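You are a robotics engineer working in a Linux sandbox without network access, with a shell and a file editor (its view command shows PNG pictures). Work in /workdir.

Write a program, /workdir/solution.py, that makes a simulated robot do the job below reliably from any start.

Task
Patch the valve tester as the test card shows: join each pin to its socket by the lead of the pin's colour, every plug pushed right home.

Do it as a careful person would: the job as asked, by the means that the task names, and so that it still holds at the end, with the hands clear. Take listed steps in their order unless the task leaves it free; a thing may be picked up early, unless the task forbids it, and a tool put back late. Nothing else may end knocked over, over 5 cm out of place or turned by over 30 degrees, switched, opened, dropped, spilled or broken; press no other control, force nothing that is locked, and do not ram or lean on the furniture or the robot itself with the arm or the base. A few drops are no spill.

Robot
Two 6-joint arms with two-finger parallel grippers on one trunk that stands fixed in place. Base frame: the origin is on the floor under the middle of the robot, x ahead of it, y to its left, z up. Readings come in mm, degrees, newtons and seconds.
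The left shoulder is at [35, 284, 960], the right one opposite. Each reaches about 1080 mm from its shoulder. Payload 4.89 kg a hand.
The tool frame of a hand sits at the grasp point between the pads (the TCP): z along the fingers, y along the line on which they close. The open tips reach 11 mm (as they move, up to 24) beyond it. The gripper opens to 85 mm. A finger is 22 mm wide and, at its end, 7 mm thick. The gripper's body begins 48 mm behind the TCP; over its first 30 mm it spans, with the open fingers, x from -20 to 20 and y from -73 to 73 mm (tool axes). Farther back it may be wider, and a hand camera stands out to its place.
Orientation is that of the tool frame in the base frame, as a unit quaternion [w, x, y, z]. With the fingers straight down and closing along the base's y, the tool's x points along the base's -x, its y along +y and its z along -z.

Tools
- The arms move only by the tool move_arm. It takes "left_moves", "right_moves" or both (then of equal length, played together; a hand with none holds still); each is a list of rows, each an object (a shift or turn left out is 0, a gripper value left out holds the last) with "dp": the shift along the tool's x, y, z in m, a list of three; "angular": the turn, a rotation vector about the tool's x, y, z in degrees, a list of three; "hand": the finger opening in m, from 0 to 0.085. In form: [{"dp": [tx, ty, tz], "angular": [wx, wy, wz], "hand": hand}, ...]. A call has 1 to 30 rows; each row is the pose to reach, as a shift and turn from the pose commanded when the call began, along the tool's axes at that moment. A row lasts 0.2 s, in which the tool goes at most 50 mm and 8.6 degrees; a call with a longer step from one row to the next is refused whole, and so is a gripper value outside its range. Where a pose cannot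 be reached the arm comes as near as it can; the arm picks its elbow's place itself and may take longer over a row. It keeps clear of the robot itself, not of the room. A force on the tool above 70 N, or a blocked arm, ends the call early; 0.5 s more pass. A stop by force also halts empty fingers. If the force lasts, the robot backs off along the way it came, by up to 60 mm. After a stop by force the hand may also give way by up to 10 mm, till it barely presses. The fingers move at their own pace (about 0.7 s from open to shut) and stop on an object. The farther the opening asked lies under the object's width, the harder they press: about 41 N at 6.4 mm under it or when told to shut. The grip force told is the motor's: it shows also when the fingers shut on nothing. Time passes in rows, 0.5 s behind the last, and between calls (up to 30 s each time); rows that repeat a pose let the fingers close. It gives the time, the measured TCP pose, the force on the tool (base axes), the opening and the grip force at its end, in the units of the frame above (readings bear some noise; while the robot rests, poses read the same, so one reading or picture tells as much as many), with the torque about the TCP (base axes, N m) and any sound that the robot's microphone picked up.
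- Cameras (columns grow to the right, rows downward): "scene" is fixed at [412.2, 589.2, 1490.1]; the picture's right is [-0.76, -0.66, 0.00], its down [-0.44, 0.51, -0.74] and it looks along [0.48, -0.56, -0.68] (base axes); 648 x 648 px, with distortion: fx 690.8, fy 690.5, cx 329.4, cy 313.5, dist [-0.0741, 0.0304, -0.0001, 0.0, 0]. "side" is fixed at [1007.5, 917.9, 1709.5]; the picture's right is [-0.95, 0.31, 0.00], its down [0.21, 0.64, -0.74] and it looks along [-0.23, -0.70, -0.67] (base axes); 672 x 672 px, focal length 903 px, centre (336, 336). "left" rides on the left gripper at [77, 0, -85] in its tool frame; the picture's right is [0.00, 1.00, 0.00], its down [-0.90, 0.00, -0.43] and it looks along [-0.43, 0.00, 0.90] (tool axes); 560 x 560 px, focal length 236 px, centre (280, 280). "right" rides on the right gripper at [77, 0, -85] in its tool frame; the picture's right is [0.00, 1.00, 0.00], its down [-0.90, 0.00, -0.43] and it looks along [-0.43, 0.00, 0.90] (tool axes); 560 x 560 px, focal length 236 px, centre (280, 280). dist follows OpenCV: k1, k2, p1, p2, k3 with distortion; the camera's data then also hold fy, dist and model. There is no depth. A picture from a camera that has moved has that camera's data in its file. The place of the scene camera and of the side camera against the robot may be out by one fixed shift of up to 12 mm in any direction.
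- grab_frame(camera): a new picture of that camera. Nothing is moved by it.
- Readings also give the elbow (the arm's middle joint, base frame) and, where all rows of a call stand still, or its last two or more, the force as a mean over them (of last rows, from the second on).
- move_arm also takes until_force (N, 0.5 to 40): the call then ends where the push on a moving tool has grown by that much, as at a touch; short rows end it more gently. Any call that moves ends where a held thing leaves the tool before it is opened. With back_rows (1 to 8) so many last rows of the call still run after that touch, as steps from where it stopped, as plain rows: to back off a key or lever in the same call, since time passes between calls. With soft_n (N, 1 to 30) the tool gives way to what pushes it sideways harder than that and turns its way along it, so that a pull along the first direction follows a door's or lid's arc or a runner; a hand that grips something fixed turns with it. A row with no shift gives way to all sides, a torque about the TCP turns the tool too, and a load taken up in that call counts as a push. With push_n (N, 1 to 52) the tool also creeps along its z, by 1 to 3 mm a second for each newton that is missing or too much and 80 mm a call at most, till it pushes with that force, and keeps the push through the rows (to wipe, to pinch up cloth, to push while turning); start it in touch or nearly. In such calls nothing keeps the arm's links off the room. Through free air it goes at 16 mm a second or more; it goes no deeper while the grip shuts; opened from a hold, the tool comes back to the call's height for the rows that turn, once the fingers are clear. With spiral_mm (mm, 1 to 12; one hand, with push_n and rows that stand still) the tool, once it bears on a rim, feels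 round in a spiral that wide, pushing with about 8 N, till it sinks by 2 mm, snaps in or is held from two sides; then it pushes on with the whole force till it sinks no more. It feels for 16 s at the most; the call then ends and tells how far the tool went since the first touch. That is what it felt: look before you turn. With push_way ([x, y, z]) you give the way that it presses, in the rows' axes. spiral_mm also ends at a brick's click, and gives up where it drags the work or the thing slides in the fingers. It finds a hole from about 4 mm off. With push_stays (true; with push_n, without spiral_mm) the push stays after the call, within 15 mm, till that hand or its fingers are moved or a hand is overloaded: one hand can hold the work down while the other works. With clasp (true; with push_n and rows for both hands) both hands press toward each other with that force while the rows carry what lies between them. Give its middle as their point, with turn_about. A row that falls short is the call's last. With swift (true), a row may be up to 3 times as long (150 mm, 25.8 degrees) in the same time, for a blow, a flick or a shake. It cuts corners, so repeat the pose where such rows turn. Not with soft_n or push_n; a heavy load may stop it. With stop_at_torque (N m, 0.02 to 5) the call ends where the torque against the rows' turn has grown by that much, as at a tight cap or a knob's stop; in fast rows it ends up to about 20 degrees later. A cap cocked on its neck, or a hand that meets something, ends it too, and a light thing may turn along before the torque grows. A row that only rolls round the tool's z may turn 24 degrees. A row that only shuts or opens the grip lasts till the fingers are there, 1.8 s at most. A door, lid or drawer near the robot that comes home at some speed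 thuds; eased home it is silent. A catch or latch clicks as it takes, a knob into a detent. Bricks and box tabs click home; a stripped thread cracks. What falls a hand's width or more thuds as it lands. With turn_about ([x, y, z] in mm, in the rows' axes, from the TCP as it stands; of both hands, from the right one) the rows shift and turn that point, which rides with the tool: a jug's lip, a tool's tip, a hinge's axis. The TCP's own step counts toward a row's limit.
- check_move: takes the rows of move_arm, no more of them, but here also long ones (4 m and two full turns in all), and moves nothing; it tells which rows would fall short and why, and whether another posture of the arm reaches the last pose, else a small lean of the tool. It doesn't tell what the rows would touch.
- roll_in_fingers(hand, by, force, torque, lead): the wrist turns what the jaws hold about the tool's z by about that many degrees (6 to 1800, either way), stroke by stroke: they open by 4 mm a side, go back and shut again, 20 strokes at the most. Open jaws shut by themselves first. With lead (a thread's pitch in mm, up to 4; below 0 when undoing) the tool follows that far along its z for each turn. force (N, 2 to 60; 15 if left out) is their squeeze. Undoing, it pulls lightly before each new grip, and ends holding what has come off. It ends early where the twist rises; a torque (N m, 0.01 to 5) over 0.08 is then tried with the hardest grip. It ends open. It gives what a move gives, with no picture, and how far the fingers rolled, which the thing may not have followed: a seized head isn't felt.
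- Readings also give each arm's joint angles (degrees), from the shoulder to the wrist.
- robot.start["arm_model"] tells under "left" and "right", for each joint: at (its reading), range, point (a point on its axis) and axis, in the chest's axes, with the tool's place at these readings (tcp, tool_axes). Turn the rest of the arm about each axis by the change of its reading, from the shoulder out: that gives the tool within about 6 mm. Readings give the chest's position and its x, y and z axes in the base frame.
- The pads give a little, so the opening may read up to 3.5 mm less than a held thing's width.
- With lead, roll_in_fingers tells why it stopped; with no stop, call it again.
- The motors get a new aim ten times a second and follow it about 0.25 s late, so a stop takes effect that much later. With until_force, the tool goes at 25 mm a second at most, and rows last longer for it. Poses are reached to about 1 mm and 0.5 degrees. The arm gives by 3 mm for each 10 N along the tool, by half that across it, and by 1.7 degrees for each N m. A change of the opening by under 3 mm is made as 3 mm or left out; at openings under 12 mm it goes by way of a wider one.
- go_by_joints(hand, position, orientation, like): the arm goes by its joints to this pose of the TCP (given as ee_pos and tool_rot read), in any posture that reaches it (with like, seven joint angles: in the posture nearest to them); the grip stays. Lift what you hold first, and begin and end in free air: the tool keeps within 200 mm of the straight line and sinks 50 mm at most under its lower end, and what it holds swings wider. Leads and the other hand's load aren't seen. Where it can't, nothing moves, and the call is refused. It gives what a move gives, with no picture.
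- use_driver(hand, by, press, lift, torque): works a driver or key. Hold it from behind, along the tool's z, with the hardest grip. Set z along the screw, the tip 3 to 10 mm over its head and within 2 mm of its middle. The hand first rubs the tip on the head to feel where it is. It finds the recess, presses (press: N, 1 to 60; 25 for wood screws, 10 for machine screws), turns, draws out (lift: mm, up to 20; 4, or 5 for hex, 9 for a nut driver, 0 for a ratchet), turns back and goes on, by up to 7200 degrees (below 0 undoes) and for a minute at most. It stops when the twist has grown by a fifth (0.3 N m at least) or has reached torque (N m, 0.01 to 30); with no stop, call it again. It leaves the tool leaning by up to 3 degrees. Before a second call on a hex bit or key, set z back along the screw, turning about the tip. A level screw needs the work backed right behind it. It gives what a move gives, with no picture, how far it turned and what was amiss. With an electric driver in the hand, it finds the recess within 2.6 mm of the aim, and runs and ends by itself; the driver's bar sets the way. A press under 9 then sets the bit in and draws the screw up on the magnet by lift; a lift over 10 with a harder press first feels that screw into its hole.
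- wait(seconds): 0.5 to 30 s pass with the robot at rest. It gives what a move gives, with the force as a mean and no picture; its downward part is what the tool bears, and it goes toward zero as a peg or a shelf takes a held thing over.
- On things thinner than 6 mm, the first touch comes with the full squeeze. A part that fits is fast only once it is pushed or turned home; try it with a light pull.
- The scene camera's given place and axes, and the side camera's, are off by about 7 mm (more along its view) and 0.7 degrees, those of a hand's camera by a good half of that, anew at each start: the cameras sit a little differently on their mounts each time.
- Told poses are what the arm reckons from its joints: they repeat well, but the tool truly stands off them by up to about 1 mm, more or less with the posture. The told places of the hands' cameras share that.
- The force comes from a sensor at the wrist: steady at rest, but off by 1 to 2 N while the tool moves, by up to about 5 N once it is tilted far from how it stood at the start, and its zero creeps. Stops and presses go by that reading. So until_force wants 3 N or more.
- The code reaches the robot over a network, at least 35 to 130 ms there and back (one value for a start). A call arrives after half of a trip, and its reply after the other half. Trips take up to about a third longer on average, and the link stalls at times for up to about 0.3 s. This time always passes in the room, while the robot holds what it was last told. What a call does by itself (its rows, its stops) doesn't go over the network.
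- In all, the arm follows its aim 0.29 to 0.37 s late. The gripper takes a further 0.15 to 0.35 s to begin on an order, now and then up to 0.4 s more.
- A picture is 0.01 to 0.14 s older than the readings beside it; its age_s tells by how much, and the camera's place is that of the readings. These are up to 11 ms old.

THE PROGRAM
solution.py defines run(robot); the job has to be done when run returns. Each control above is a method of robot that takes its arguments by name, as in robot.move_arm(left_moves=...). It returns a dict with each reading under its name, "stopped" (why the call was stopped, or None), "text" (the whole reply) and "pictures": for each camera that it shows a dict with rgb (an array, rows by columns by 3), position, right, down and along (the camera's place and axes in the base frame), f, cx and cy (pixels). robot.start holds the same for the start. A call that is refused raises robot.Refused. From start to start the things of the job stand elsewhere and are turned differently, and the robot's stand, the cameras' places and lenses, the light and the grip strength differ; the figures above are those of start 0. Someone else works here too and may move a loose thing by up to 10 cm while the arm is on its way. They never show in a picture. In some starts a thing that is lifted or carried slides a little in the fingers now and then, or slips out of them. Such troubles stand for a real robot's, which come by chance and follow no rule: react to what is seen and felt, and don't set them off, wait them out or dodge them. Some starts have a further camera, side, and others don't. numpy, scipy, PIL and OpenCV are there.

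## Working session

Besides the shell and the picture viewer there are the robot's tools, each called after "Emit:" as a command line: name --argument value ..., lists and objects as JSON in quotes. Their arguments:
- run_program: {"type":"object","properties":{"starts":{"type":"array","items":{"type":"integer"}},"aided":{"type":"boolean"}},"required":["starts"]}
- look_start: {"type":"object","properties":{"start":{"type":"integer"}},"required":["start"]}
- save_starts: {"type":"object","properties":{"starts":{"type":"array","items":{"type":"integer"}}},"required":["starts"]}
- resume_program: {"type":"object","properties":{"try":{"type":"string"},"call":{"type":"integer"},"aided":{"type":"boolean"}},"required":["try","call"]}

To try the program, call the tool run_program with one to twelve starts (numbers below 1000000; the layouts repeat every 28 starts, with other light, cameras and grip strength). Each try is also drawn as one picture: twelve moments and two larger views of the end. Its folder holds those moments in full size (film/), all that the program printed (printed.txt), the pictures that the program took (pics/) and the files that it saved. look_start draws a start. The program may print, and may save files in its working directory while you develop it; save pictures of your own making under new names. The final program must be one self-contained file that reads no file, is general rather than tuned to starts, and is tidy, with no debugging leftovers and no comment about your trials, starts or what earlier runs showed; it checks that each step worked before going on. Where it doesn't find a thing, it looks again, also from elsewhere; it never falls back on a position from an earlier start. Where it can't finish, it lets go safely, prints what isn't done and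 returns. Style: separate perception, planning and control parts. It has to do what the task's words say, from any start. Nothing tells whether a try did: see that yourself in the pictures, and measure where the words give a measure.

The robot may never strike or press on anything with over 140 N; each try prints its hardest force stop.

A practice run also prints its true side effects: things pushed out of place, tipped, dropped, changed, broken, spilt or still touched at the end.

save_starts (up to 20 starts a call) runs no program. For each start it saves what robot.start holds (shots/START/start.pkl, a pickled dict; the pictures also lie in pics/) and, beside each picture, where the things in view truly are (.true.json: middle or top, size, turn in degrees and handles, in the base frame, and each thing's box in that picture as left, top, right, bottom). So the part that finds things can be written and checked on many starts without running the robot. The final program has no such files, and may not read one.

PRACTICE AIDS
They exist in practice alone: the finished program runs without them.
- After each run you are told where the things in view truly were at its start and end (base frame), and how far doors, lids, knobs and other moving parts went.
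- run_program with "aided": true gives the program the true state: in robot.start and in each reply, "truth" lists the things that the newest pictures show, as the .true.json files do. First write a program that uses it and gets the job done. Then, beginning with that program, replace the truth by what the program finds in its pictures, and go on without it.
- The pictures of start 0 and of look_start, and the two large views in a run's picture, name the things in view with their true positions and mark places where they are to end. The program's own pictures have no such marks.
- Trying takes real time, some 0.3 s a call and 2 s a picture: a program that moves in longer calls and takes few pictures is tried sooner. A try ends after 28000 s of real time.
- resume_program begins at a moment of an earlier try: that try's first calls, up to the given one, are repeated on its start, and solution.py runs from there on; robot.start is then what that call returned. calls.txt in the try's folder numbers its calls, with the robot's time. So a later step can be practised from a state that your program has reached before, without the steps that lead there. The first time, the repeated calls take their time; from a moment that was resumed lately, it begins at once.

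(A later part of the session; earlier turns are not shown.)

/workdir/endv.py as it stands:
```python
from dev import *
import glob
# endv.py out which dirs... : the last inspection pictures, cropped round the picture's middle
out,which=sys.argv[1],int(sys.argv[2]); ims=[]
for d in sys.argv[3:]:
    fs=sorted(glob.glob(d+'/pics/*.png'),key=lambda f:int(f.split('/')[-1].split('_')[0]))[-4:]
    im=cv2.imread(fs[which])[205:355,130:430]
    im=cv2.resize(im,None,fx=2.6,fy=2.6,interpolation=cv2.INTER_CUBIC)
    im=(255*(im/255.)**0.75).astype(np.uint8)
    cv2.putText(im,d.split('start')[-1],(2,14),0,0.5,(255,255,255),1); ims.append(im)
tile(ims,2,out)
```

View /workdir/runs/031_start1055/film.png

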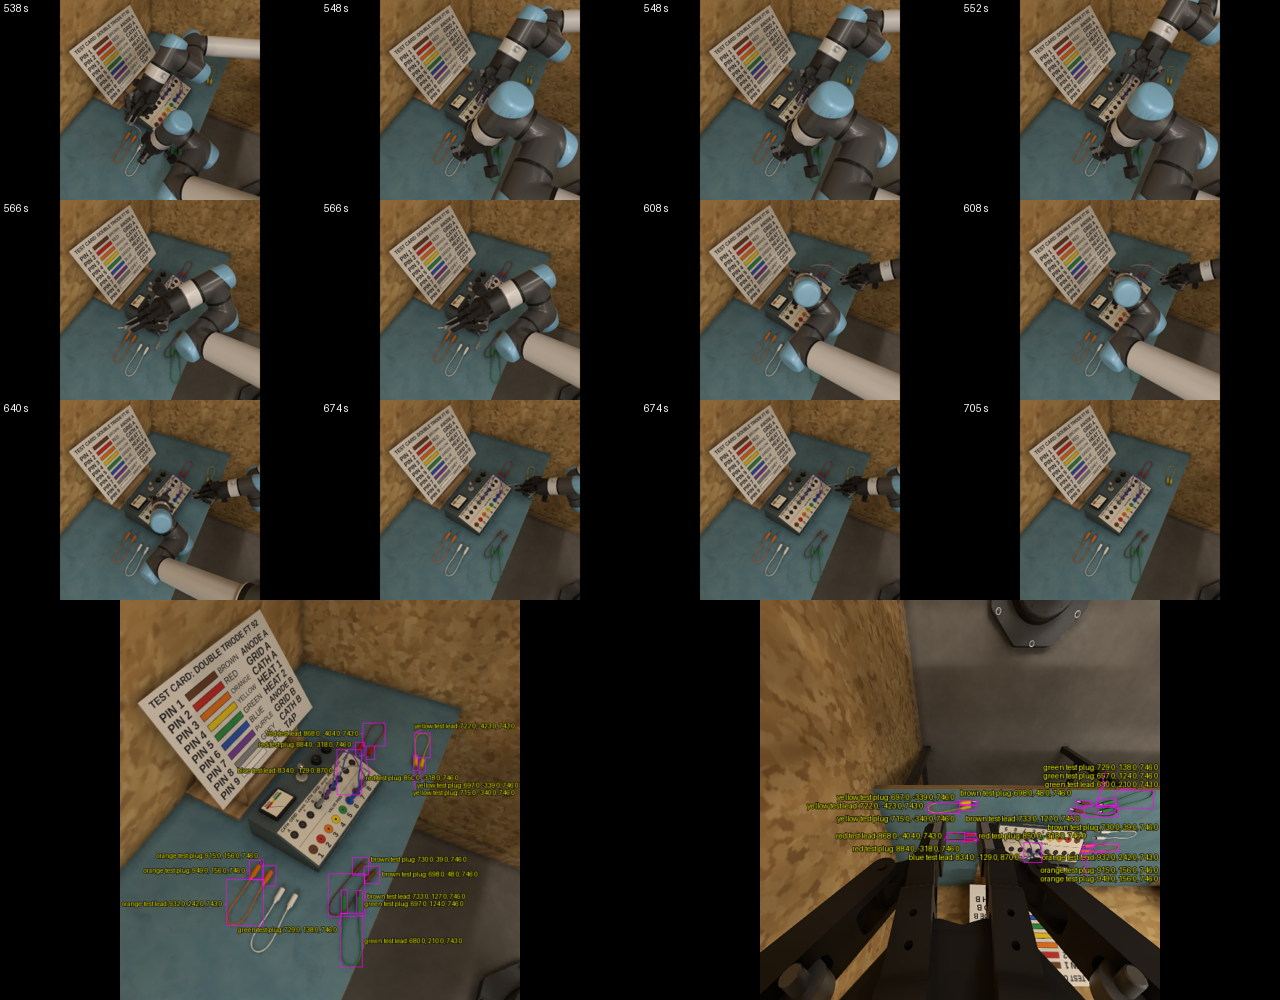

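```bash
cd /workdir && python clean.py solution.py; awk 'length>110' solution.py | wc -l; wc -l solution.py; python -m pyflakes solution.py; grep -n "note(\|peek(\|dump(" solution.py | head; timeout 500 python dry.py 0.15 runs/019_start99 2>&1 | tail -15; diff old/solution_023.py solution.py
```

```text
unused def run
2339 lines; longest 110 0 []
0
2338 solution.py
19_start99 24s {'sink': (7, 'yellow', 'left ball 21 at [591. 267. 812.]'), 'draw_back': (7, 'yellow', 'left ball 21 at [591. 267. 812.]')} {'the plug has shifted in the fingers': 1, 'a plug left the fingers': 3, 'the arm cannot push the plug home from this side': 1}
30c30
< # The hand, in tool axes.
---
> # The hand, in tool axes. A block stands out from the gripper's back, and a cord can catch on it.
31a32
> HAND_BLOCK = (-40.0, 0.0, -100.0)
1029c1030
<     balls += [(0, 0, -72, 36), (0, 0, -105, 42), (-40, 0, -100, 25), (52, 0, -105, 18),
---
>     balls += [(0, 0, -72, 36), (0, 0, -105, 42), (*HAND_BLOCK, 25), (52, 0, -105, 18),
1374c1375
<         """The pose that takes a hanging plug in this grip, clear of the holder's pose."""
---
>         """The pose that takes a hanging plug in this grip, clear of its cord and of the holder's pose."""
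1381c1382,1383
<             return max(0.0, 15 - margin) + gap(pose, upright)[1] / 10
---
>             from_cord, _ = segment_distance(pose.p + pose.R @ HAND_BLOCK, pose.p, holder.p)
>             return max(0.0, 15 - margin) + max(0.0, 55 - from_cord) / 4 + gap(pose, upright)[1] / 10
1424a1427,1438
>     def tipping(self, now, hand, grip, openings):
>         """A pose over the station with the gripper's back turned down, so that a cord on it falls off."""
>         poses = []
>         for lean, side, roll in product((50, 62, 75), (-25, 0, 25, 50, 75), (105, 135, 160)):
>             axes = leaning(lean, heading(180 + side * SIDE[hand]), -roll * SIDE[hand])
>             place = hanging_place(grip.in_base(Pose(np.zeros(3), axes)))
>             poses.append(Pose(self.station() + UP * 40 - place, axes))
>         for pose in sorted(poses, key=lambda pose: -pose.R[2, 0]):
>             if self.way_margin(now, [{hand: pose}], openings, (hand, grip)) > 10:
>                 return pose
>         raise Setback("the hand cannot be tipped over")
> 
1568a1583,1585
>     def openings(self):
>         return {hand: self.opening(hand) for hand in HANDS}
> 
1667c1684
<     RESISTANCE = 7.0
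---
>     RESISTANCE, TAUT = 7.0, 12.0
1689,1690c1706,1710
<         """Bring both hands, with one lead between them, to their goals."""
<         self.go(*self.plan.swing(self.arms.poses(), self.grips, goals), pace=30)
---
>         """Bring both hands, with one lead between them, to their goals. False if it comes taut."""
>         stages = self.plan.swing(self.arms.poses(), self.grips, goals)
>         arrived = self.arms.move(*stages, pace=30, until_force=self.TAUT)
>         self.check_grips()
>         return arrived
1928,1929c1948
<             widths = {each: self.arms.opening(each) for each in HANDS}
<             self.hands.creep(*self.plan.lifting(self.arms.poses(), hand, grip, widths))
---
>             self.hands.creep(*self.plan.lifting(self.arms.poses(), hand, grip, self.arms.openings()))
1931a1951,1958
>     def tip_over(self, hand):
>         """Tip this hand over for a moment, in case its lead is draped on it."""
>         self.present(hand)
>         self.hands.rest(OTHER[hand])
>         pose = self.plan.tipping(self.arms.poses(), hand, self.grips[hand], self.arms.openings())
>         self.hands.go({hand: pose}, pace=30)
>         self.arms.wait(2)
> 
1948,1949d1974
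<         self.present(OTHER[hand])
<         holder = self.arms.pose(OTHER[hand])
1952a1978,1981
>         if self.misses % 3 == 0:
>             self.tip_over(OTHER[hand])
>         self.present(OTHER[hand])
>         holder = self.arms.pose(OTHER[hand])
1970,1971c1999,2007
<         """Lower this hand's plug under the other hand and let it go."""
<         self.hands.swing(self.plan.letting_hang(hand, self.grips))
---
>         """Lower this hand's plug under the other hand and let it go.
> 
>         If the lead comes taut on the way, both hands go on as one to where it can hang free.
>         """
>         if self.hands.swing(self.plan.letting_hang(hand, self.grips)):
>             return self.release(hand)
>         print("A lead came taut between the hands.")
>         shift = self.plan.station() + UP * 20 - hanging_place(self.hands.held(OTHER[hand]))
>         self.hands.travel({each: shifted(pose, shift) for each, pose in self.arms.poses().items()})
1972a2009
>         self.tip_over(OTHER[hand])
2118c2155,2156
<         self.hands.swing(high)
---
>         if not self.hands.swing(high):
>             self.reject_grip(hand, "the lead came taut between the hands")
python3.13: No module named pyflakes
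```

```bash
cd /workdir && cp solution.py old/solution_032.py && rm -rf old/src_032 && cp -r src old/src_032
```

```text
(no output)
```

Emit:
run_program --starts '[1064,1065,1066,1067,1068,1069,1070,1071,1072,1073,1074,1075]'

```text
start 1064: the program ran to its end; ended at 1719 s after 647 calls; force stops 0; side effects: none; picture: runs/032_start1064/film.png
truly, at the start (base frame, mm): brown test lead middle [720.0, 314.0, 743.0]; brown test plug middle [706.0, 228.0, 746.0], turned 2.0 degrees; brown test plug middle [740.0, 229.0, 746.0], turned 2.0 degrees; red test lead middle [865.0, -332.0, 743.0]; red test plug middle [848.0, -247.0, 746.0], turned 0.0 degrees; red test plug middle [882.0, -247.0, 746.0], turned 0.0 degrees; orange test lead middle [932.0, 292.0, 743.0]; orange test plug middle [915.0, 206.0, 746.0], turned 0.0 degrees; orange test plug middle [949.0, 206.0, 746.0], turned 0.0 degrees; yellow test lead middle [693.0, -333.0, 743.0]; yellow test plug middle [700.0, -246.0, 746.0], turned -16.0 degrees; yellow test plug middle [733.0, -256.0, 746.0], turned -16.0 degrees; green test lead middle [790.0, 344.0, 743.0]; green test plug middle [773.0, 258.0, 746.0], turned 0.0 degrees; green test plug middle [807.0, 258.0, 746.0], turned 0.0 degrees; blue test lead middle [964.0, -373.0, 743.0]
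truly, at the end (base frame, mm): brown test lead middle [815.0, 98.0, 843.0]; brown test plug middle [804.0, 118.0, 792.0], turned -113.0 degrees; brown test plug middle [848.0, 45.0, 811.0], turned 143.0 degrees; red test lead middle [806.0, 60.0, 874.0]; red test plug middle [800.0, 85.0, 792.0], turned 10.0 degrees; red test plug middle [852.0, 79.0, 811.0], turned -71.0 degrees; orange test lead middle [790.0, 92.0, 872.0]; orange test plug middle [796.0, 51.0, 792.0], turned -119.0 degrees; orange test plug middle [856.0, 112.0, 811.0], turned 142.0 degrees; yellow test lead middle [778.0, -41.0, 873.0]; yellow test plug middle [792.0, 17.0, 792.0], turned -41.0 degrees; yellow test plug middle [832.0, -90.0, 811.0], turned 104.0 degrees; green test lead middle [773.0, -72.0, 866.0]; green test plug middle [829.0, -124.0, 811.0], turned -48.0 degrees; green test plug middle [788.0, -17.0, 792.0], turned -137.0 degrees; blue test lead middle [788.0, -81.0, 854.0]
All nine leads are patched.

start 1065: the program ran to its end; ended at 1712 s after 657 calls; force stops 0; side effects: none; picture: runs/032_start1065/film.png
truly, at the start (base frame, mm): brown test lead middle [720.0, 199.0, 743.0]; brown test plug middle [683.0, 119.0, 746.0], turned -14.0 degrees; brown test plug middle [716.0, 111.0, 746.0], turned -14.0 degrees; red test lead middle [872.0, -358.0, 743.0]; red test plug middle [848.0, -274.0, 746.0], turned 5.0 degrees; red test plug middle [882.0, -271.0, 746.0], turned 5.0 degrees; orange test lead middle [932.0, 292.0, 743.0]; orange test plug middle [915.0, 206.0, 746.0], turned 0.0 degrees; orange test plug middle [949.0, 206.0, 746.0], turned 0.0 degrees; yellow test lead middle [699.0, -349.0, 743.0]; yellow test plug middle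 [682.0, -263.0, 746.0], turned 0.0 degrees; yellow test plug middle [716.0, -263.0, 746.0], turned 0.0 degrees; green test lead middle [807.0, 302.0, 743.0]; green test plug middle [771.0, 223.0, 746.0], turned -13.0 degrees; green test plug middle [804.0, 215.0, 746.0], turned -13.0 degrees; blue test lead middle [960.0, -344.0, 743.0]
truly, at the end (base frame, mm): brown test lead middle [809.0, 86.0, 880.0]; brown test plug middle [859.0, 52.0, 811.0], turned -177.0 degrees; brown test plug middle [805.0, 119.0, 792.0], turned -170.0 degrees; red test lead middle [817.0, 61.0, 873.0]; red test plug middle [806.0, 85.0, 792.0], turned 34.0 degrees; red test plug middle [858.0, 86.0, 811.0], turned -88.0 degrees; orange test lead middle [795.0, 91.0, 872.0]; orange test plug middle [806.0, 51.0, 792.0], turned -111.0 degrees; orange test plug middle [858.0, 120.0, 811.0], turned 152.0 degrees; yellow test lead middle [836.0, -24.0, 868.0]; yellow test plug middle [860.0, -84.0, 811.0], turned 101.0 degrees; yellow test plug middle [806.0, 17.0, 792.0], turned -8.0 degrees; green test lead middle [799.0, -74.0, 866.0]; green test plug middle [860.0, -118.0, 811.0], turned -42.0 degrees; green test plug middle [807.0, -17.0, 792.0], turned -130.0 degrees; blue test lead middle [815.0, -81.0, 853.0]
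All nine leads are patched.

start 1066: the program ran to its end; ended at 1680 s after 653 calls; force stops 0; side effects: none; picture: runs/032_start1066/film.png
truly, at the start (base frame, mm): brown test lead middle [712.0, 197.0, 743.0]; brown test plug middle [700.0, 111.0, 746.0], turned 3.0 degrees; brown test plug middle [734.0, 112.0, 746.0], turned 3.0 degrees; red test lead middle [866.0, -448.0, 743.0]; red test plug middle [846.0, -363.0, 746.0], turned 2.0 degrees; red test plug middle [880.0, -362.0, 746.0], turned 2.0 degrees; orange test lead middle [929.0, 206.0, 743.0]; orange test plug middle [916.0, 120.0, 746.0], turned 3.0 degrees; orange test plug middle [950.0, 121.0, 746.0], turned 3.0 degrees; yellow test lead middle [696.0, -463.0, 743.0]; yellow test plug middle [696.0, -375.0, 746.0], turned -11.0 degrees; yellow test plug middle [729.0, -382.0, 746.0], turned -11.0 degrees; green test lead middle [791.0, 204.0, 743.0]; green test plug middle [779.0, 118.0, 746.0], turned 3.0 degrees; green test plug middle [813.0, 120.0, 746.0], turned 3.0 degrees; blue test lead middle [997.0, -464.0, 743.0]
truly, at the end (base frame, mm): brown test lead middle [790.0, -9.0, 844.0]; brown test plug middle [773.0, 2.0, 792.0], turned -97.0 degrees; brown test plug middle [836.0, -57.0, 811.0], turned 124.0 degrees; red test lead middle [793.0, -54.0, 873.0]; red test plug middle [779.0, -32.0, 792.0], turned 29.0 degrees; red test plug middle [831.0, -23.0, 811.0], turned -56.0 degrees; orange test lead middle [793.0, -40.0, 881.0]; orange test plug middle [825.0, 10.0, 811.0], turned 156.0 degrees; orange test plug middle [784.0, -65.0, 792.0], turned -168.0 degrees; yellow test lead middle [822.0, -139.0, 874.0]; yellow test plug middle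 [858.0, -191.0, 811.0], turned 93.0 degrees; yellow test plug middle [789.0, -99.0, 792.0], turned 24.0 degrees; green test lead middle [797.0, -189.0, 872.0]; green test plug middle [863.0, -225.0, 811.0], turned -33.0 degrees; green test plug middle [795.0, -132.0, 792.0], turned -153.0 degrees; blue test lead middle [812.0, -194.0, 854.0]
All nine leads are patched.

start 1067: the program ran to its end; ended at 1663 s after 635 calls; force stops 0; side effects: none; picture: runs/032_start1067/film.png
truly, at the start (base frame, mm): brown test lead middle [676.0, 240.0, 743.0]; brown test plug middle [651.0, 156.0, 746.0], turned -5.0 degrees; brown test plug middle [684.0, 153.0, 746.0], turned -5.0 degrees; red test lead middle [815.0, -432.0, 743.0]; red test plug middle [798.0, -346.0, 746.0], turned 0.0 degrees; red test plug middle [832.0, -346.0, 746.0], turned 0.0 degrees; orange test lead middle [875.0, 213.0, 743.0]; orange test plug middle [865.0, 126.0, 746.0], turned 5.0 degrees; orange test plug middle [899.0, 129.0, 746.0], turned 5.0 degrees; yellow test lead middle [689.0, -391.0, 743.0]; yellow test plug middle [655.0, -311.0, 746.0], turned 12.0 degrees; yellow test plug middle [689.0, -304.0, 746.0], turned 12.0 degrees; green test lead middle [650.0, 73.0, 743.0]; green test plug middle [637.0, -14.0, 746.0], turned 3.0 degrees; green test plug middle [671.0, -12.0, 746.0], turned 3.0 degrees; blue test lead middle [940.0, -451.0, 743.0]
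truly, at the end (base frame, mm): brown test lead middle [773.0, -12.0, 846.0]; brown test plug middle [758.0, 0.0, 792.0], turned -106.0 degrees; brown test plug middle [811.0, -68.0, 811.0], turned 97.0 degrees; red test lead middle [769.0, -58.0, 874.0]; red test plug middle [758.0, -34.0, 792.0], turned 20.0 degrees; red test plug middle [811.0, -34.0, 811.0], turned -65.0 degrees; orange test lead middle [772.0, -46.0, 880.0]; orange test plug middle [811.0, 0.0, 811.0], turned 135.0 degrees; orange test plug middle [759.0, -68.0, 792.0], turned 180.0 degrees; yellow test lead middle [759.0, -163.0, 873.0]; yellow test plug middle [759.0, -102.0, 792.0], turned -24.0 degrees; yellow test plug middle [813.0, -204.0, 811.0], turned 151.0 degrees; green test lead middle [774.0, -177.0, 878.0]; green test plug middle [760.0, -136.0, 792.0], turned -153.0 degrees; green test plug middle [814.0, -238.0, 811.0], turned -98.0 degrees; blue test lead middle [767.0, -198.0, 847.0]
All nine leads are patched.

start 1068: the program ran to its end; ended at 1674 s after 651 calls; force stops 0; side effects: none; picture: runs/032_start1068/film.png
truly, at the start (base frame, mm): brown test lead middle [692.0, 194.0, 743.0]; brown test plug middle [658.0, 113.0, 746.0], turned -11.0 degrees; brown test plug middle [692.0, 107.0, 746.0], turned -11.0 degrees; red test lead middle [811.0, -358.0, 743.0]; red test plug middle [798.0, -272.0, 746.0], turned -3.0 degrees; red test plug middle [832.0, -273.0, 746.0], turned -3.0 degrees; orange test lead middle [887.0, 294.0, 743.0]; orange test plug middle [869.0, 209.0, 746.0], turned -1.0 degrees; orange test plug middle [903.0, 208.0, 746.0], turned -1.0 degrees; yellow test lead middle [641.0, -216.0, 743.0]; yellow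 test plug middle [647.0, -129.0, 746.0], turned -15.0 degrees; yellow test plug middle [679.0, -137.0, 746.0], turned -15.0 degrees; green test lead middle [760.0, 327.0, 743.0]; green test plug middle [725.0, 248.0, 746.0], turned -13.0 degrees; green test plug middle [758.0, 240.0, 746.0], turned -13.0 degrees; blue test lead middle [891.0, -330.0, 743.0]
truly, at the end (base frame, mm): brown test lead middle [812.0, 103.0, 875.0]; brown test plug middle [854.0, 55.0, 811.0], turned -178.0 degrees; brown test plug middle [803.0, 124.0, 792.0], turned -179.0 degrees; red test lead middle [814.0, 64.0, 872.0]; red test plug middle [802.0, 90.0, 792.0], turned 24.0 degrees; red test plug middle [855.0, 89.0, 811.0], turned -70.0 degrees; orange test lead middle [813.0, 83.0, 882.0]; orange test plug middle [856.0, 123.0, 811.0], turned 175.0 degrees; orange test plug middle [802.0, 56.0, 792.0], turned 177.0 degrees; yellow test lead middle [794.0, -36.0, 875.0]; yellow test plug middle [801.0, 22.0, 792.0], turned -42.0 degrees; yellow test plug middle [851.0, -81.0, 811.0], turned 112.0 degrees; green test lead middle [791.0, -68.0, 866.0]; green test plug middle [850.0, -115.0, 811.0], turned -45.0 degrees; green test plug middle [800.0, -12.0, 792.0], turned -129.0 degrees; blue test lead middle [808.0, -75.0, 852.0]
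All nine leads are patched.

start 1069: the program ran to its end; ended at 1683 s after 649 calls; force stops 0; side effects: none; picture: runs/032_start1069/film.png
truly, at the start (base frame, mm): brown test lead middle [640.0, 149.0, 743.0]; brown test plug middle [628.0, 63.0, 746.0], turned 3.0 degrees; brown test plug middle [662.0, 65.0, 746.0], turned 3.0 degrees; red test lead middle [812.0, -497.0, 743.0]; red test plug middle [794.0, -412.0, 746.0], turned 1.0 degrees; red test plug middle [828.0, -412.0, 746.0], turned 1.0 degrees; orange test lead middle [883.0, 134.0, 743.0]; orange test plug middle [863.0, 49.0, 746.0], turned -2.0 degrees; orange test plug middle [897.0, 48.0, 746.0], turned -2.0 degrees; yellow test lead middle [644.0, -390.0, 743.0]; yellow test plug middle [650.0, -303.0, 746.0], turned -15.0 degrees; yellow test plug middle [682.0, -312.0, 746.0], turned -15.0 degrees; green test lead middle [716.0, 125.0, 743.0]; green test plug middle [723.0, 38.0, 746.0], turned 15.0 degrees; green test plug middle [755.0, 47.0, 746.0], turned 15.0 degrees; blue test lead middle [864.0, -507.0, 743.0]
truly, at the end (base frame, mm): brown test lead middle [775.0, -88.0, 877.0]; brown test plug middle [827.0, -112.0, 811.0], turned 123.0 degrees; brown test plug middle [777.0, -42.0, 792.0], turned -175.0 degrees; red test lead middle [773.0, -64.0, 879.0]; red test plug middle [828.0, -78.0, 811.0], turned -117.0 degrees; red test plug middle [776.0, -76.0, 792.0], turned 55.0 degrees; orange test lead middle [791.0, -89.0, 879.0]; orange test plug middle [830.0, -44.0, 811.0], turned 124.0 degrees; orange test plug middle [774.0, -110.0, 792.0], turned -166.0 degrees; yellow test lead middle [764.0, -205.0, 870.0]; yellow test plug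 middle [773.0, -144.0, 792.0], turned -46.0 degrees; yellow test plug middle [822.0, -248.0, 811.0], turned 124.0 degrees; green test lead middle [775.0, -221.0, 878.0]; green test plug middle [772.0, -178.0, 792.0], turned -157.0 degrees; green test plug middle [820.0, -281.0, 811.0], turned -106.0 degrees; blue test lead middle [775.0, -190.0, 874.0]
All nine leads are patched.

start 1070: the program ran to its end; ended at 1642 s after 644 calls; force stops 0; side effects: none; picture: runs/032_start1070/film.png
truly, at the start (base frame, mm): brown test lead middle [684.0, 161.0, 743.0]; brown test plug middle [675.0, 74.0, 746.0], turned 5.0 degrees; brown test plug middle [708.0, 77.0, 746.0], turned 5.0 degrees; red test lead middle [814.0, -421.0, 743.0]; red test plug middle [795.0, -336.0, 746.0], turned 1.0 degrees; red test plug middle [829.0, -335.0, 746.0], turned 1.0 degrees; orange test lead middle [883.0, 242.0, 743.0]; orange test plug middle [865.0, 157.0, 746.0], turned 0.0 degrees; orange test plug middle [899.0, 157.0, 746.0], turned 0.0 degrees; yellow test lead middle [637.0, -426.0, 743.0]; yellow test plug middle [653.0, -341.0, 746.0], turned -21.0 degrees; yellow test plug middle [684.0, -353.0, 746.0], turned -21.0 degrees; green test lead middle [739.0, 251.0, 743.0]; green test plug middle [722.0, 165.0, 746.0], turned 0.0 degrees; green test plug middle [756.0, 165.0, 746.0], turned 0.0 degrees; blue test lead middle [955.0, -398.0, 743.0]
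truly, at the end (base frame, mm): brown test lead middle [786.0, 20.0, 878.0]; brown test plug middle [840.0, -4.0, 811.0], turned 128.0 degrees; brown test plug middle [786.0, 64.0, 792.0], turned -173.0 degrees; red test lead middle [797.0, 6.0, 874.0]; red test plug middle [787.0, 30.0, 792.0], turned 16.0 degrees; red test plug middle [839.0, 30.0, 811.0], turned -64.0 degrees; orange test lead middle [799.0, 19.0, 881.0]; orange test plug middle [839.0, 64.0, 811.0], turned 134.0 degrees; orange test plug middle [787.0, -4.0, 792.0], turned 177.0 degrees; yellow test lead middle [815.0, -83.0, 874.0]; yellow test plug middle [840.0, -140.0, 811.0], turned 85.0 degrees; yellow test plug middle [787.0, -38.0, 792.0], turned 16.0 degrees; green test lead middle [779.0, -129.0, 871.0]; green test plug middle [841.0, -174.0, 811.0], turned -41.0 degrees; green test plug middle [787.0, -72.0, 792.0], turned 174.0 degrees; blue test lead middle [795.0, -136.0, 854.0]
All nine leads are patched.

start 1071: the program ran to its end; ended at 1695 s after 650 calls; force stops 0; side effects: none; picture: runs/032_start1071/film.png
truly, at the start (base frame, mm): brown test lead middle [681.0, 113.0, 743.0]; brown test plug middle [684.0, 26.0, 746.0], turned 13.0 degrees; brown test plug middle [717.0, 34.0, 746.0], turned 13.0 degrees; red test lead middle [866.0, -444.0, 743.0]; red test plug middle [851.0, -358.0, 746.0], turned -2.0 degrees; red test plug middle [885.0, -359.0, 746.0], turned -1.0 degrees; orange test lead middle [932.0, 192.0, 743.0]; orange test plug middle [915.0, 106.0, 746.0], turned 0.0 degrees; orange test plug middle [949.0, 106.0, 746.0], turned 0.0 degrees; yellow test lead middle [733.0, -349.0, 743.0]; yellow test plug middle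 [696.0, -270.0, 746.0], turned 14.0 degrees; yellow test plug middle [729.0, -262.0, 746.0], turned 14.0 degrees; green test lead middle [761.0, 201.0, 743.0]; green test plug middle [771.0, 114.0, 746.0], turned 18.0 degrees; green test plug middle [803.0, 125.0, 746.0], turned 18.0 degrees; blue test lead middle [961.0, -478.0, 743.0]
truly, at the end (base frame, mm): brown test lead middle [828.0, -17.0, 880.0]; brown test plug middle [878.0, -45.0, 811.0], turned 167.0 degrees; brown test plug middle [823.0, 21.0, 792.0], turned -171.0 degrees; red test lead middle [836.0, -36.0, 874.0]; red test plug middle [825.0, -13.0, 792.0], turned 18.0 degrees; red test plug middle [877.0, -11.0, 811.0], turned -62.0 degrees; orange test lead middle [837.0, -21.0, 881.0]; orange test plug middle [876.0, 23.0, 811.0], turned 170.0 degrees; orange test plug middle [826.0, -47.0, 792.0], turned -176.0 degrees; yellow test lead middle [852.0, -123.0, 876.0]; yellow test plug middle [883.0, -181.0, 811.0], turned 89.0 degrees; yellow test plug middle [827.0, -81.0, 792.0], turned 18.0 degrees; green test lead middle [840.0, -159.0, 879.0]; green test plug middle [828.0, -115.0, 792.0], turned -121.0 degrees; green test plug middle [885.0, -215.0, 811.0], turned -101.0 degrees; blue test lead middle [839.0, -177.0, 854.0]
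All nine leads are patched.

start 1072: the program ran to its end; ended at 1656 s after 646 calls; force stops 0; side effects: none; picture: runs/032_start1072/film.png
truly, at the start (base frame, mm): brown test lead middle [634.0, 149.0, 743.0]; brown test plug middle [631.0, 62.0, 746.0], turned 9.0 degrees; brown test plug middle [664.0, 67.0, 746.0], turned 9.0 degrees; red test lead middle [815.0, -432.0, 743.0]; red test plug middle [798.0, -346.0, 746.0], turned 0.0 degrees; red test plug middle [832.0, -346.0, 746.0], turned 0.0 degrees; orange test lead middle [886.0, 199.0, 743.0]; orange test plug middle [868.0, 113.0, 746.0], turned 0.0 degrees; orange test plug middle [902.0, 113.0, 746.0], turned 0.0 degrees; yellow test lead middle [633.0, -351.0, 743.0]; yellow test plug middle [636.0, -264.0, 746.0], turned -13.0 degrees; yellow test plug middle [669.0, -272.0, 746.0], turned -13.0 degrees; green test lead middle [758.0, 240.0, 743.0]; green test plug middle [726.0, 159.0, 746.0], turned -10.0 degrees; green test plug middle [760.0, 153.0, 746.0], turned -10.0 degrees; blue test lead middle [892.0, -435.0, 743.0]
truly, at the end (base frame, mm): brown test lead middle [733.0, -24.0, 876.0]; brown test plug middle [789.0, -43.0, 811.0], turned 109.0 degrees; brown test plug middle [734.0, 23.0, 792.0], turned -173.0 degrees; red test lead middle [747.0, -35.0, 873.0]; red test plug middle [735.0, -11.0, 792.0], turned 32.0 degrees; red test plug middle [788.0, -9.0, 811.0], turned -66.0 degrees; orange test lead middle [749.0, -24.0, 880.0]; orange test plug middle [786.0, 25.0, 811.0], turned 118.0 degrees; orange test plug middle [737.0, -45.0, 792.0], turned -180.0 degrees; yellow test lead middle [770.0, -118.0, 868.0]; yellow test plug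 middle [795.0, -179.0, 811.0], turned 99.0 degrees; yellow test plug middle [738.0, -79.0, 792.0], turned 16.0 degrees; green test lead middle [736.0, -168.0, 875.0]; green test plug middle [797.0, -213.0, 811.0], turned -37.0 degrees; green test plug middle [740.0, -113.0, 792.0], turned 151.0 degrees; blue test lead middle [752.0, -175.0, 852.0]
All nine leads are patched.

start 1073: the program ran to its end; ended at 1654 s after 643 calls; force stops 0; side effects: none; picture: runs/032_start1073/film.png
truly, at the start (base frame, mm): brown test lead middle [698.0, 208.0, 743.0]; brown test plug middle [645.0, 139.0, 746.0], turned -26.0 degrees; brown test plug middle [676.0, 124.0, 746.0], turned -26.0 degrees; red test lead middle [815.0, -382.0, 743.0]; red test plug middle [798.0, -297.0, 746.0], turned 0.0 degrees; red test plug middle [832.0, -297.0, 746.0], turned 0.0 degrees; orange test lead middle [882.0, 242.0, 743.0]; orange test plug middle [865.0, 156.0, 746.0], turned 0.0 degrees; orange test plug middle [899.0, 156.0, 746.0], turned 0.0 degrees; yellow test lead middle [671.0, -249.0, 743.0]; yellow test plug middle [643.0, -167.0, 746.0], turned 8.0 degrees; yellow test plug middle [677.0, -162.0, 746.0], turned 8.0 degrees; green test lead middle [745.0, 242.0, 744.0]; green test plug middle [728.0, 157.0, 746.0], turned -5.0 degrees; green test plug middle [761.0, 156.0, 746.0], turned 0.0 degrees; blue test lead middle [942.0, -423.0, 743.0]
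truly, at the end (base frame, mm): brown test lead middle [769.0, 17.0, 879.0]; brown test plug middle [821.0, -7.0, 811.0], turned 152.0 degrees; brown test plug middle [766.0, 59.0, 792.0], turned -175.0 degrees; red test lead middle [779.0, 2.0, 874.0]; red test plug middle [767.0, 25.0, 792.0], turned 28.0 degrees; red test plug middle [820.0, 27.0, 811.0], turned -65.0 degrees; orange test lead middle [781.0, 16.0, 881.0]; orange test plug middle [819.0, 61.0, 811.0], turned 152.0 degrees; orange test plug middle [769.0, -9.0, 792.0], turned -179.0 degrees; yellow test lead middle [793.0, -81.0, 876.0]; yellow test plug middle [826.0, -143.0, 811.0], turned 107.0 degrees; yellow test plug middle [770.0, -43.0, 792.0], turned 18.0 degrees; green test lead middle [785.0, -118.0, 878.0]; green test plug middle [771.0, -77.0, 792.0], turned -134.0 degrees; green test plug middle [827.0, -176.0, 811.0], turned -101.0 degrees; blue test lead middle [781.0, -137.0, 857.0]
All nine leads are patched.

start 1074: the program ran to its end; ended at 1695 s after 665 calls; force stops 0; side effects: none; picture: runs/032_start1074/film.png
truly, at the start (base frame, mm): brown test lead middle [668.0, 134.0, 743.0]; brown test plug middle [658.0, 47.0, 746.0], turned 5.0 degrees; brown test plug middle [692.0, 50.0, 746.0], turned 5.0 degrees; red test lead middle [828.0, -487.0, 743.0]; red test plug middle [797.0, -401.0, 746.0], turned 9.0 degrees; red test plug middle [832.0, -404.0, 746.0], turned 10.0 degrees; orange test lead middle [882.0, 142.0, 743.0]; orange test plug middle [865.0, 56.0, 746.0], turned 0.0 degrees; orange test plug middle [899.0, 56.0, 746.0], turned 0.0 degrees; yellow test lead middle [659.0, -440.0, 743.0]; yellow test plug middle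 [644.0, -355.0, 746.0], turned -2.0 degrees; yellow test plug middle [678.0, -356.0, 746.0], turned -2.0 degrees; green test lead middle [743.0, 130.0, 743.0]; green test plug middle [726.0, 45.0, 746.0], turned 0.0 degrees; green test plug middle [760.0, 45.0, 746.0], turned 0.0 degrees; blue test lead middle [867.0, -525.0, 744.0]
truly, at the end (base frame, mm): brown test lead middle [758.0, -105.0, 862.0]; brown test plug middle [808.0, -115.0, 811.0], turned 128.0 degrees; brown test plug middle [755.0, -47.0, 792.0], turned -172.0 degrees; red test lead middle [761.0, -107.0, 863.0]; red test plug middle [755.0, -81.0, 792.0], turned 159.0 degrees; red test plug middle [808.0, -81.0, 811.0], turned 100.0 degrees; orange test lead middle [770.0, -95.0, 879.0]; orange test plug middle [808.0, -47.0, 811.0], turned 125.0 degrees; orange test plug middle [755.0, -115.0, 792.0], turned -178.0 degrees; yellow test lead middle [779.0, -191.0, 875.0]; yellow test plug middle [809.0, -251.0, 811.0], turned 93.0 degrees; yellow test plug middle [756.0, -149.0, 792.0], turned 14.0 degrees; green test lead middle [769.0, -224.0, 878.0]; green test plug middle [756.0, -183.0, 792.0], turned -153.0 degrees; green test plug middle [809.0, -285.0, 811.0], turned -104.0 degrees; blue test lead middle [765.0, -243.0, 851.0]
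red lead: the fingers missed the plug
All nine leads are patched.

start 1075: the program ran to its end; ended at 1716 s after 649 calls; force stops 0; side effects: none; picture: runs/032_start1075/film.png
truly, at the start (base frame, mm): brown test lead middle [716.0, 172.0, 743.0]; brown test plug middle [682.0, 92.0, 746.0], turned -12.0 degrees; brown test plug middle [715.0, 85.0, 746.0], turned -12.0 degrees; red test lead middle [864.0, -376.0, 743.0]; red test plug middle [845.0, -291.0, 746.0], turned 1.0 degrees; red test plug middle [879.0, -291.0, 746.0], turned 1.0 degrees; orange test lead middle [932.0, 242.0, 743.0]; orange test plug middle [915.0, 156.0, 746.0], turned 0.0 degrees; orange test plug middle [949.0, 156.0, 746.0], turned 0.0 degrees; yellow test lead middle [687.0, -274.0, 743.0]; yellow test plug middle [684.0, -187.0, 746.0], turned -9.0 degrees; yellow test plug middle [718.0, -192.0, 746.0], turned -9.0 degrees; green test lead middle [766.0, 265.0, 743.0]; green test plug middle [768.0, 178.0, 746.0], turned 13.0 degrees; green test plug middle [801.0, 185.0, 746.0], turned 13.0 degrees; blue test lead middle [1001.0, -418.0, 743.0]
truly, at the end (base frame, mm): brown test lead middle [818.0, 63.0, 844.0]; brown test plug middle [805.0, 80.0, 792.0], turned -108.0 degrees; brown test plug middle [857.0, 11.0, 811.0], turned 137.0 degrees; red test lead middle [815.0, 22.0, 873.0]; red test plug middle [805.0, 46.0, 792.0], turned 31.0 degrees; red test plug middle [857.0, 45.0, 811.0], turned -89.0 degrees; orange test lead middle [816.0, 37.0, 881.0]; orange test plug middle [858.0, 79.0, 811.0], turned 167.0 degrees; orange test plug middle [804.0, 12.0, 792.0], turned -180.0 degrees; yellow test lead middle [796.0,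 -88.0, 868.0]; yellow test plug middle [804.0, -22.0, 792.0], turned -72.0 degrees; yellow test plug middle [855.0, -125.0, 811.0], turned 140.0 degrees; green test lead middle [811.0, -98.0, 879.0]; green test plug middle [803.0, -56.0, 792.0], turned -115.0 degrees; green test plug middle [854.0, -159.0, 811.0], turned -105.0 degrees; blue test lead middle [808.0, -119.0, 854.0]
All nine leads are patched.
```

```bash
cd /workdir && python endv.py v/a.png 0 runs/032_start106[4-9] && python endv.py v/b.png 0 runs/032_start107[0-5]; cat runs/032_start*/printed.txt | sort | uniq -c
```

```text
     12 All nine leads are patched.
      1 red lead: the fingers missed the plug
```

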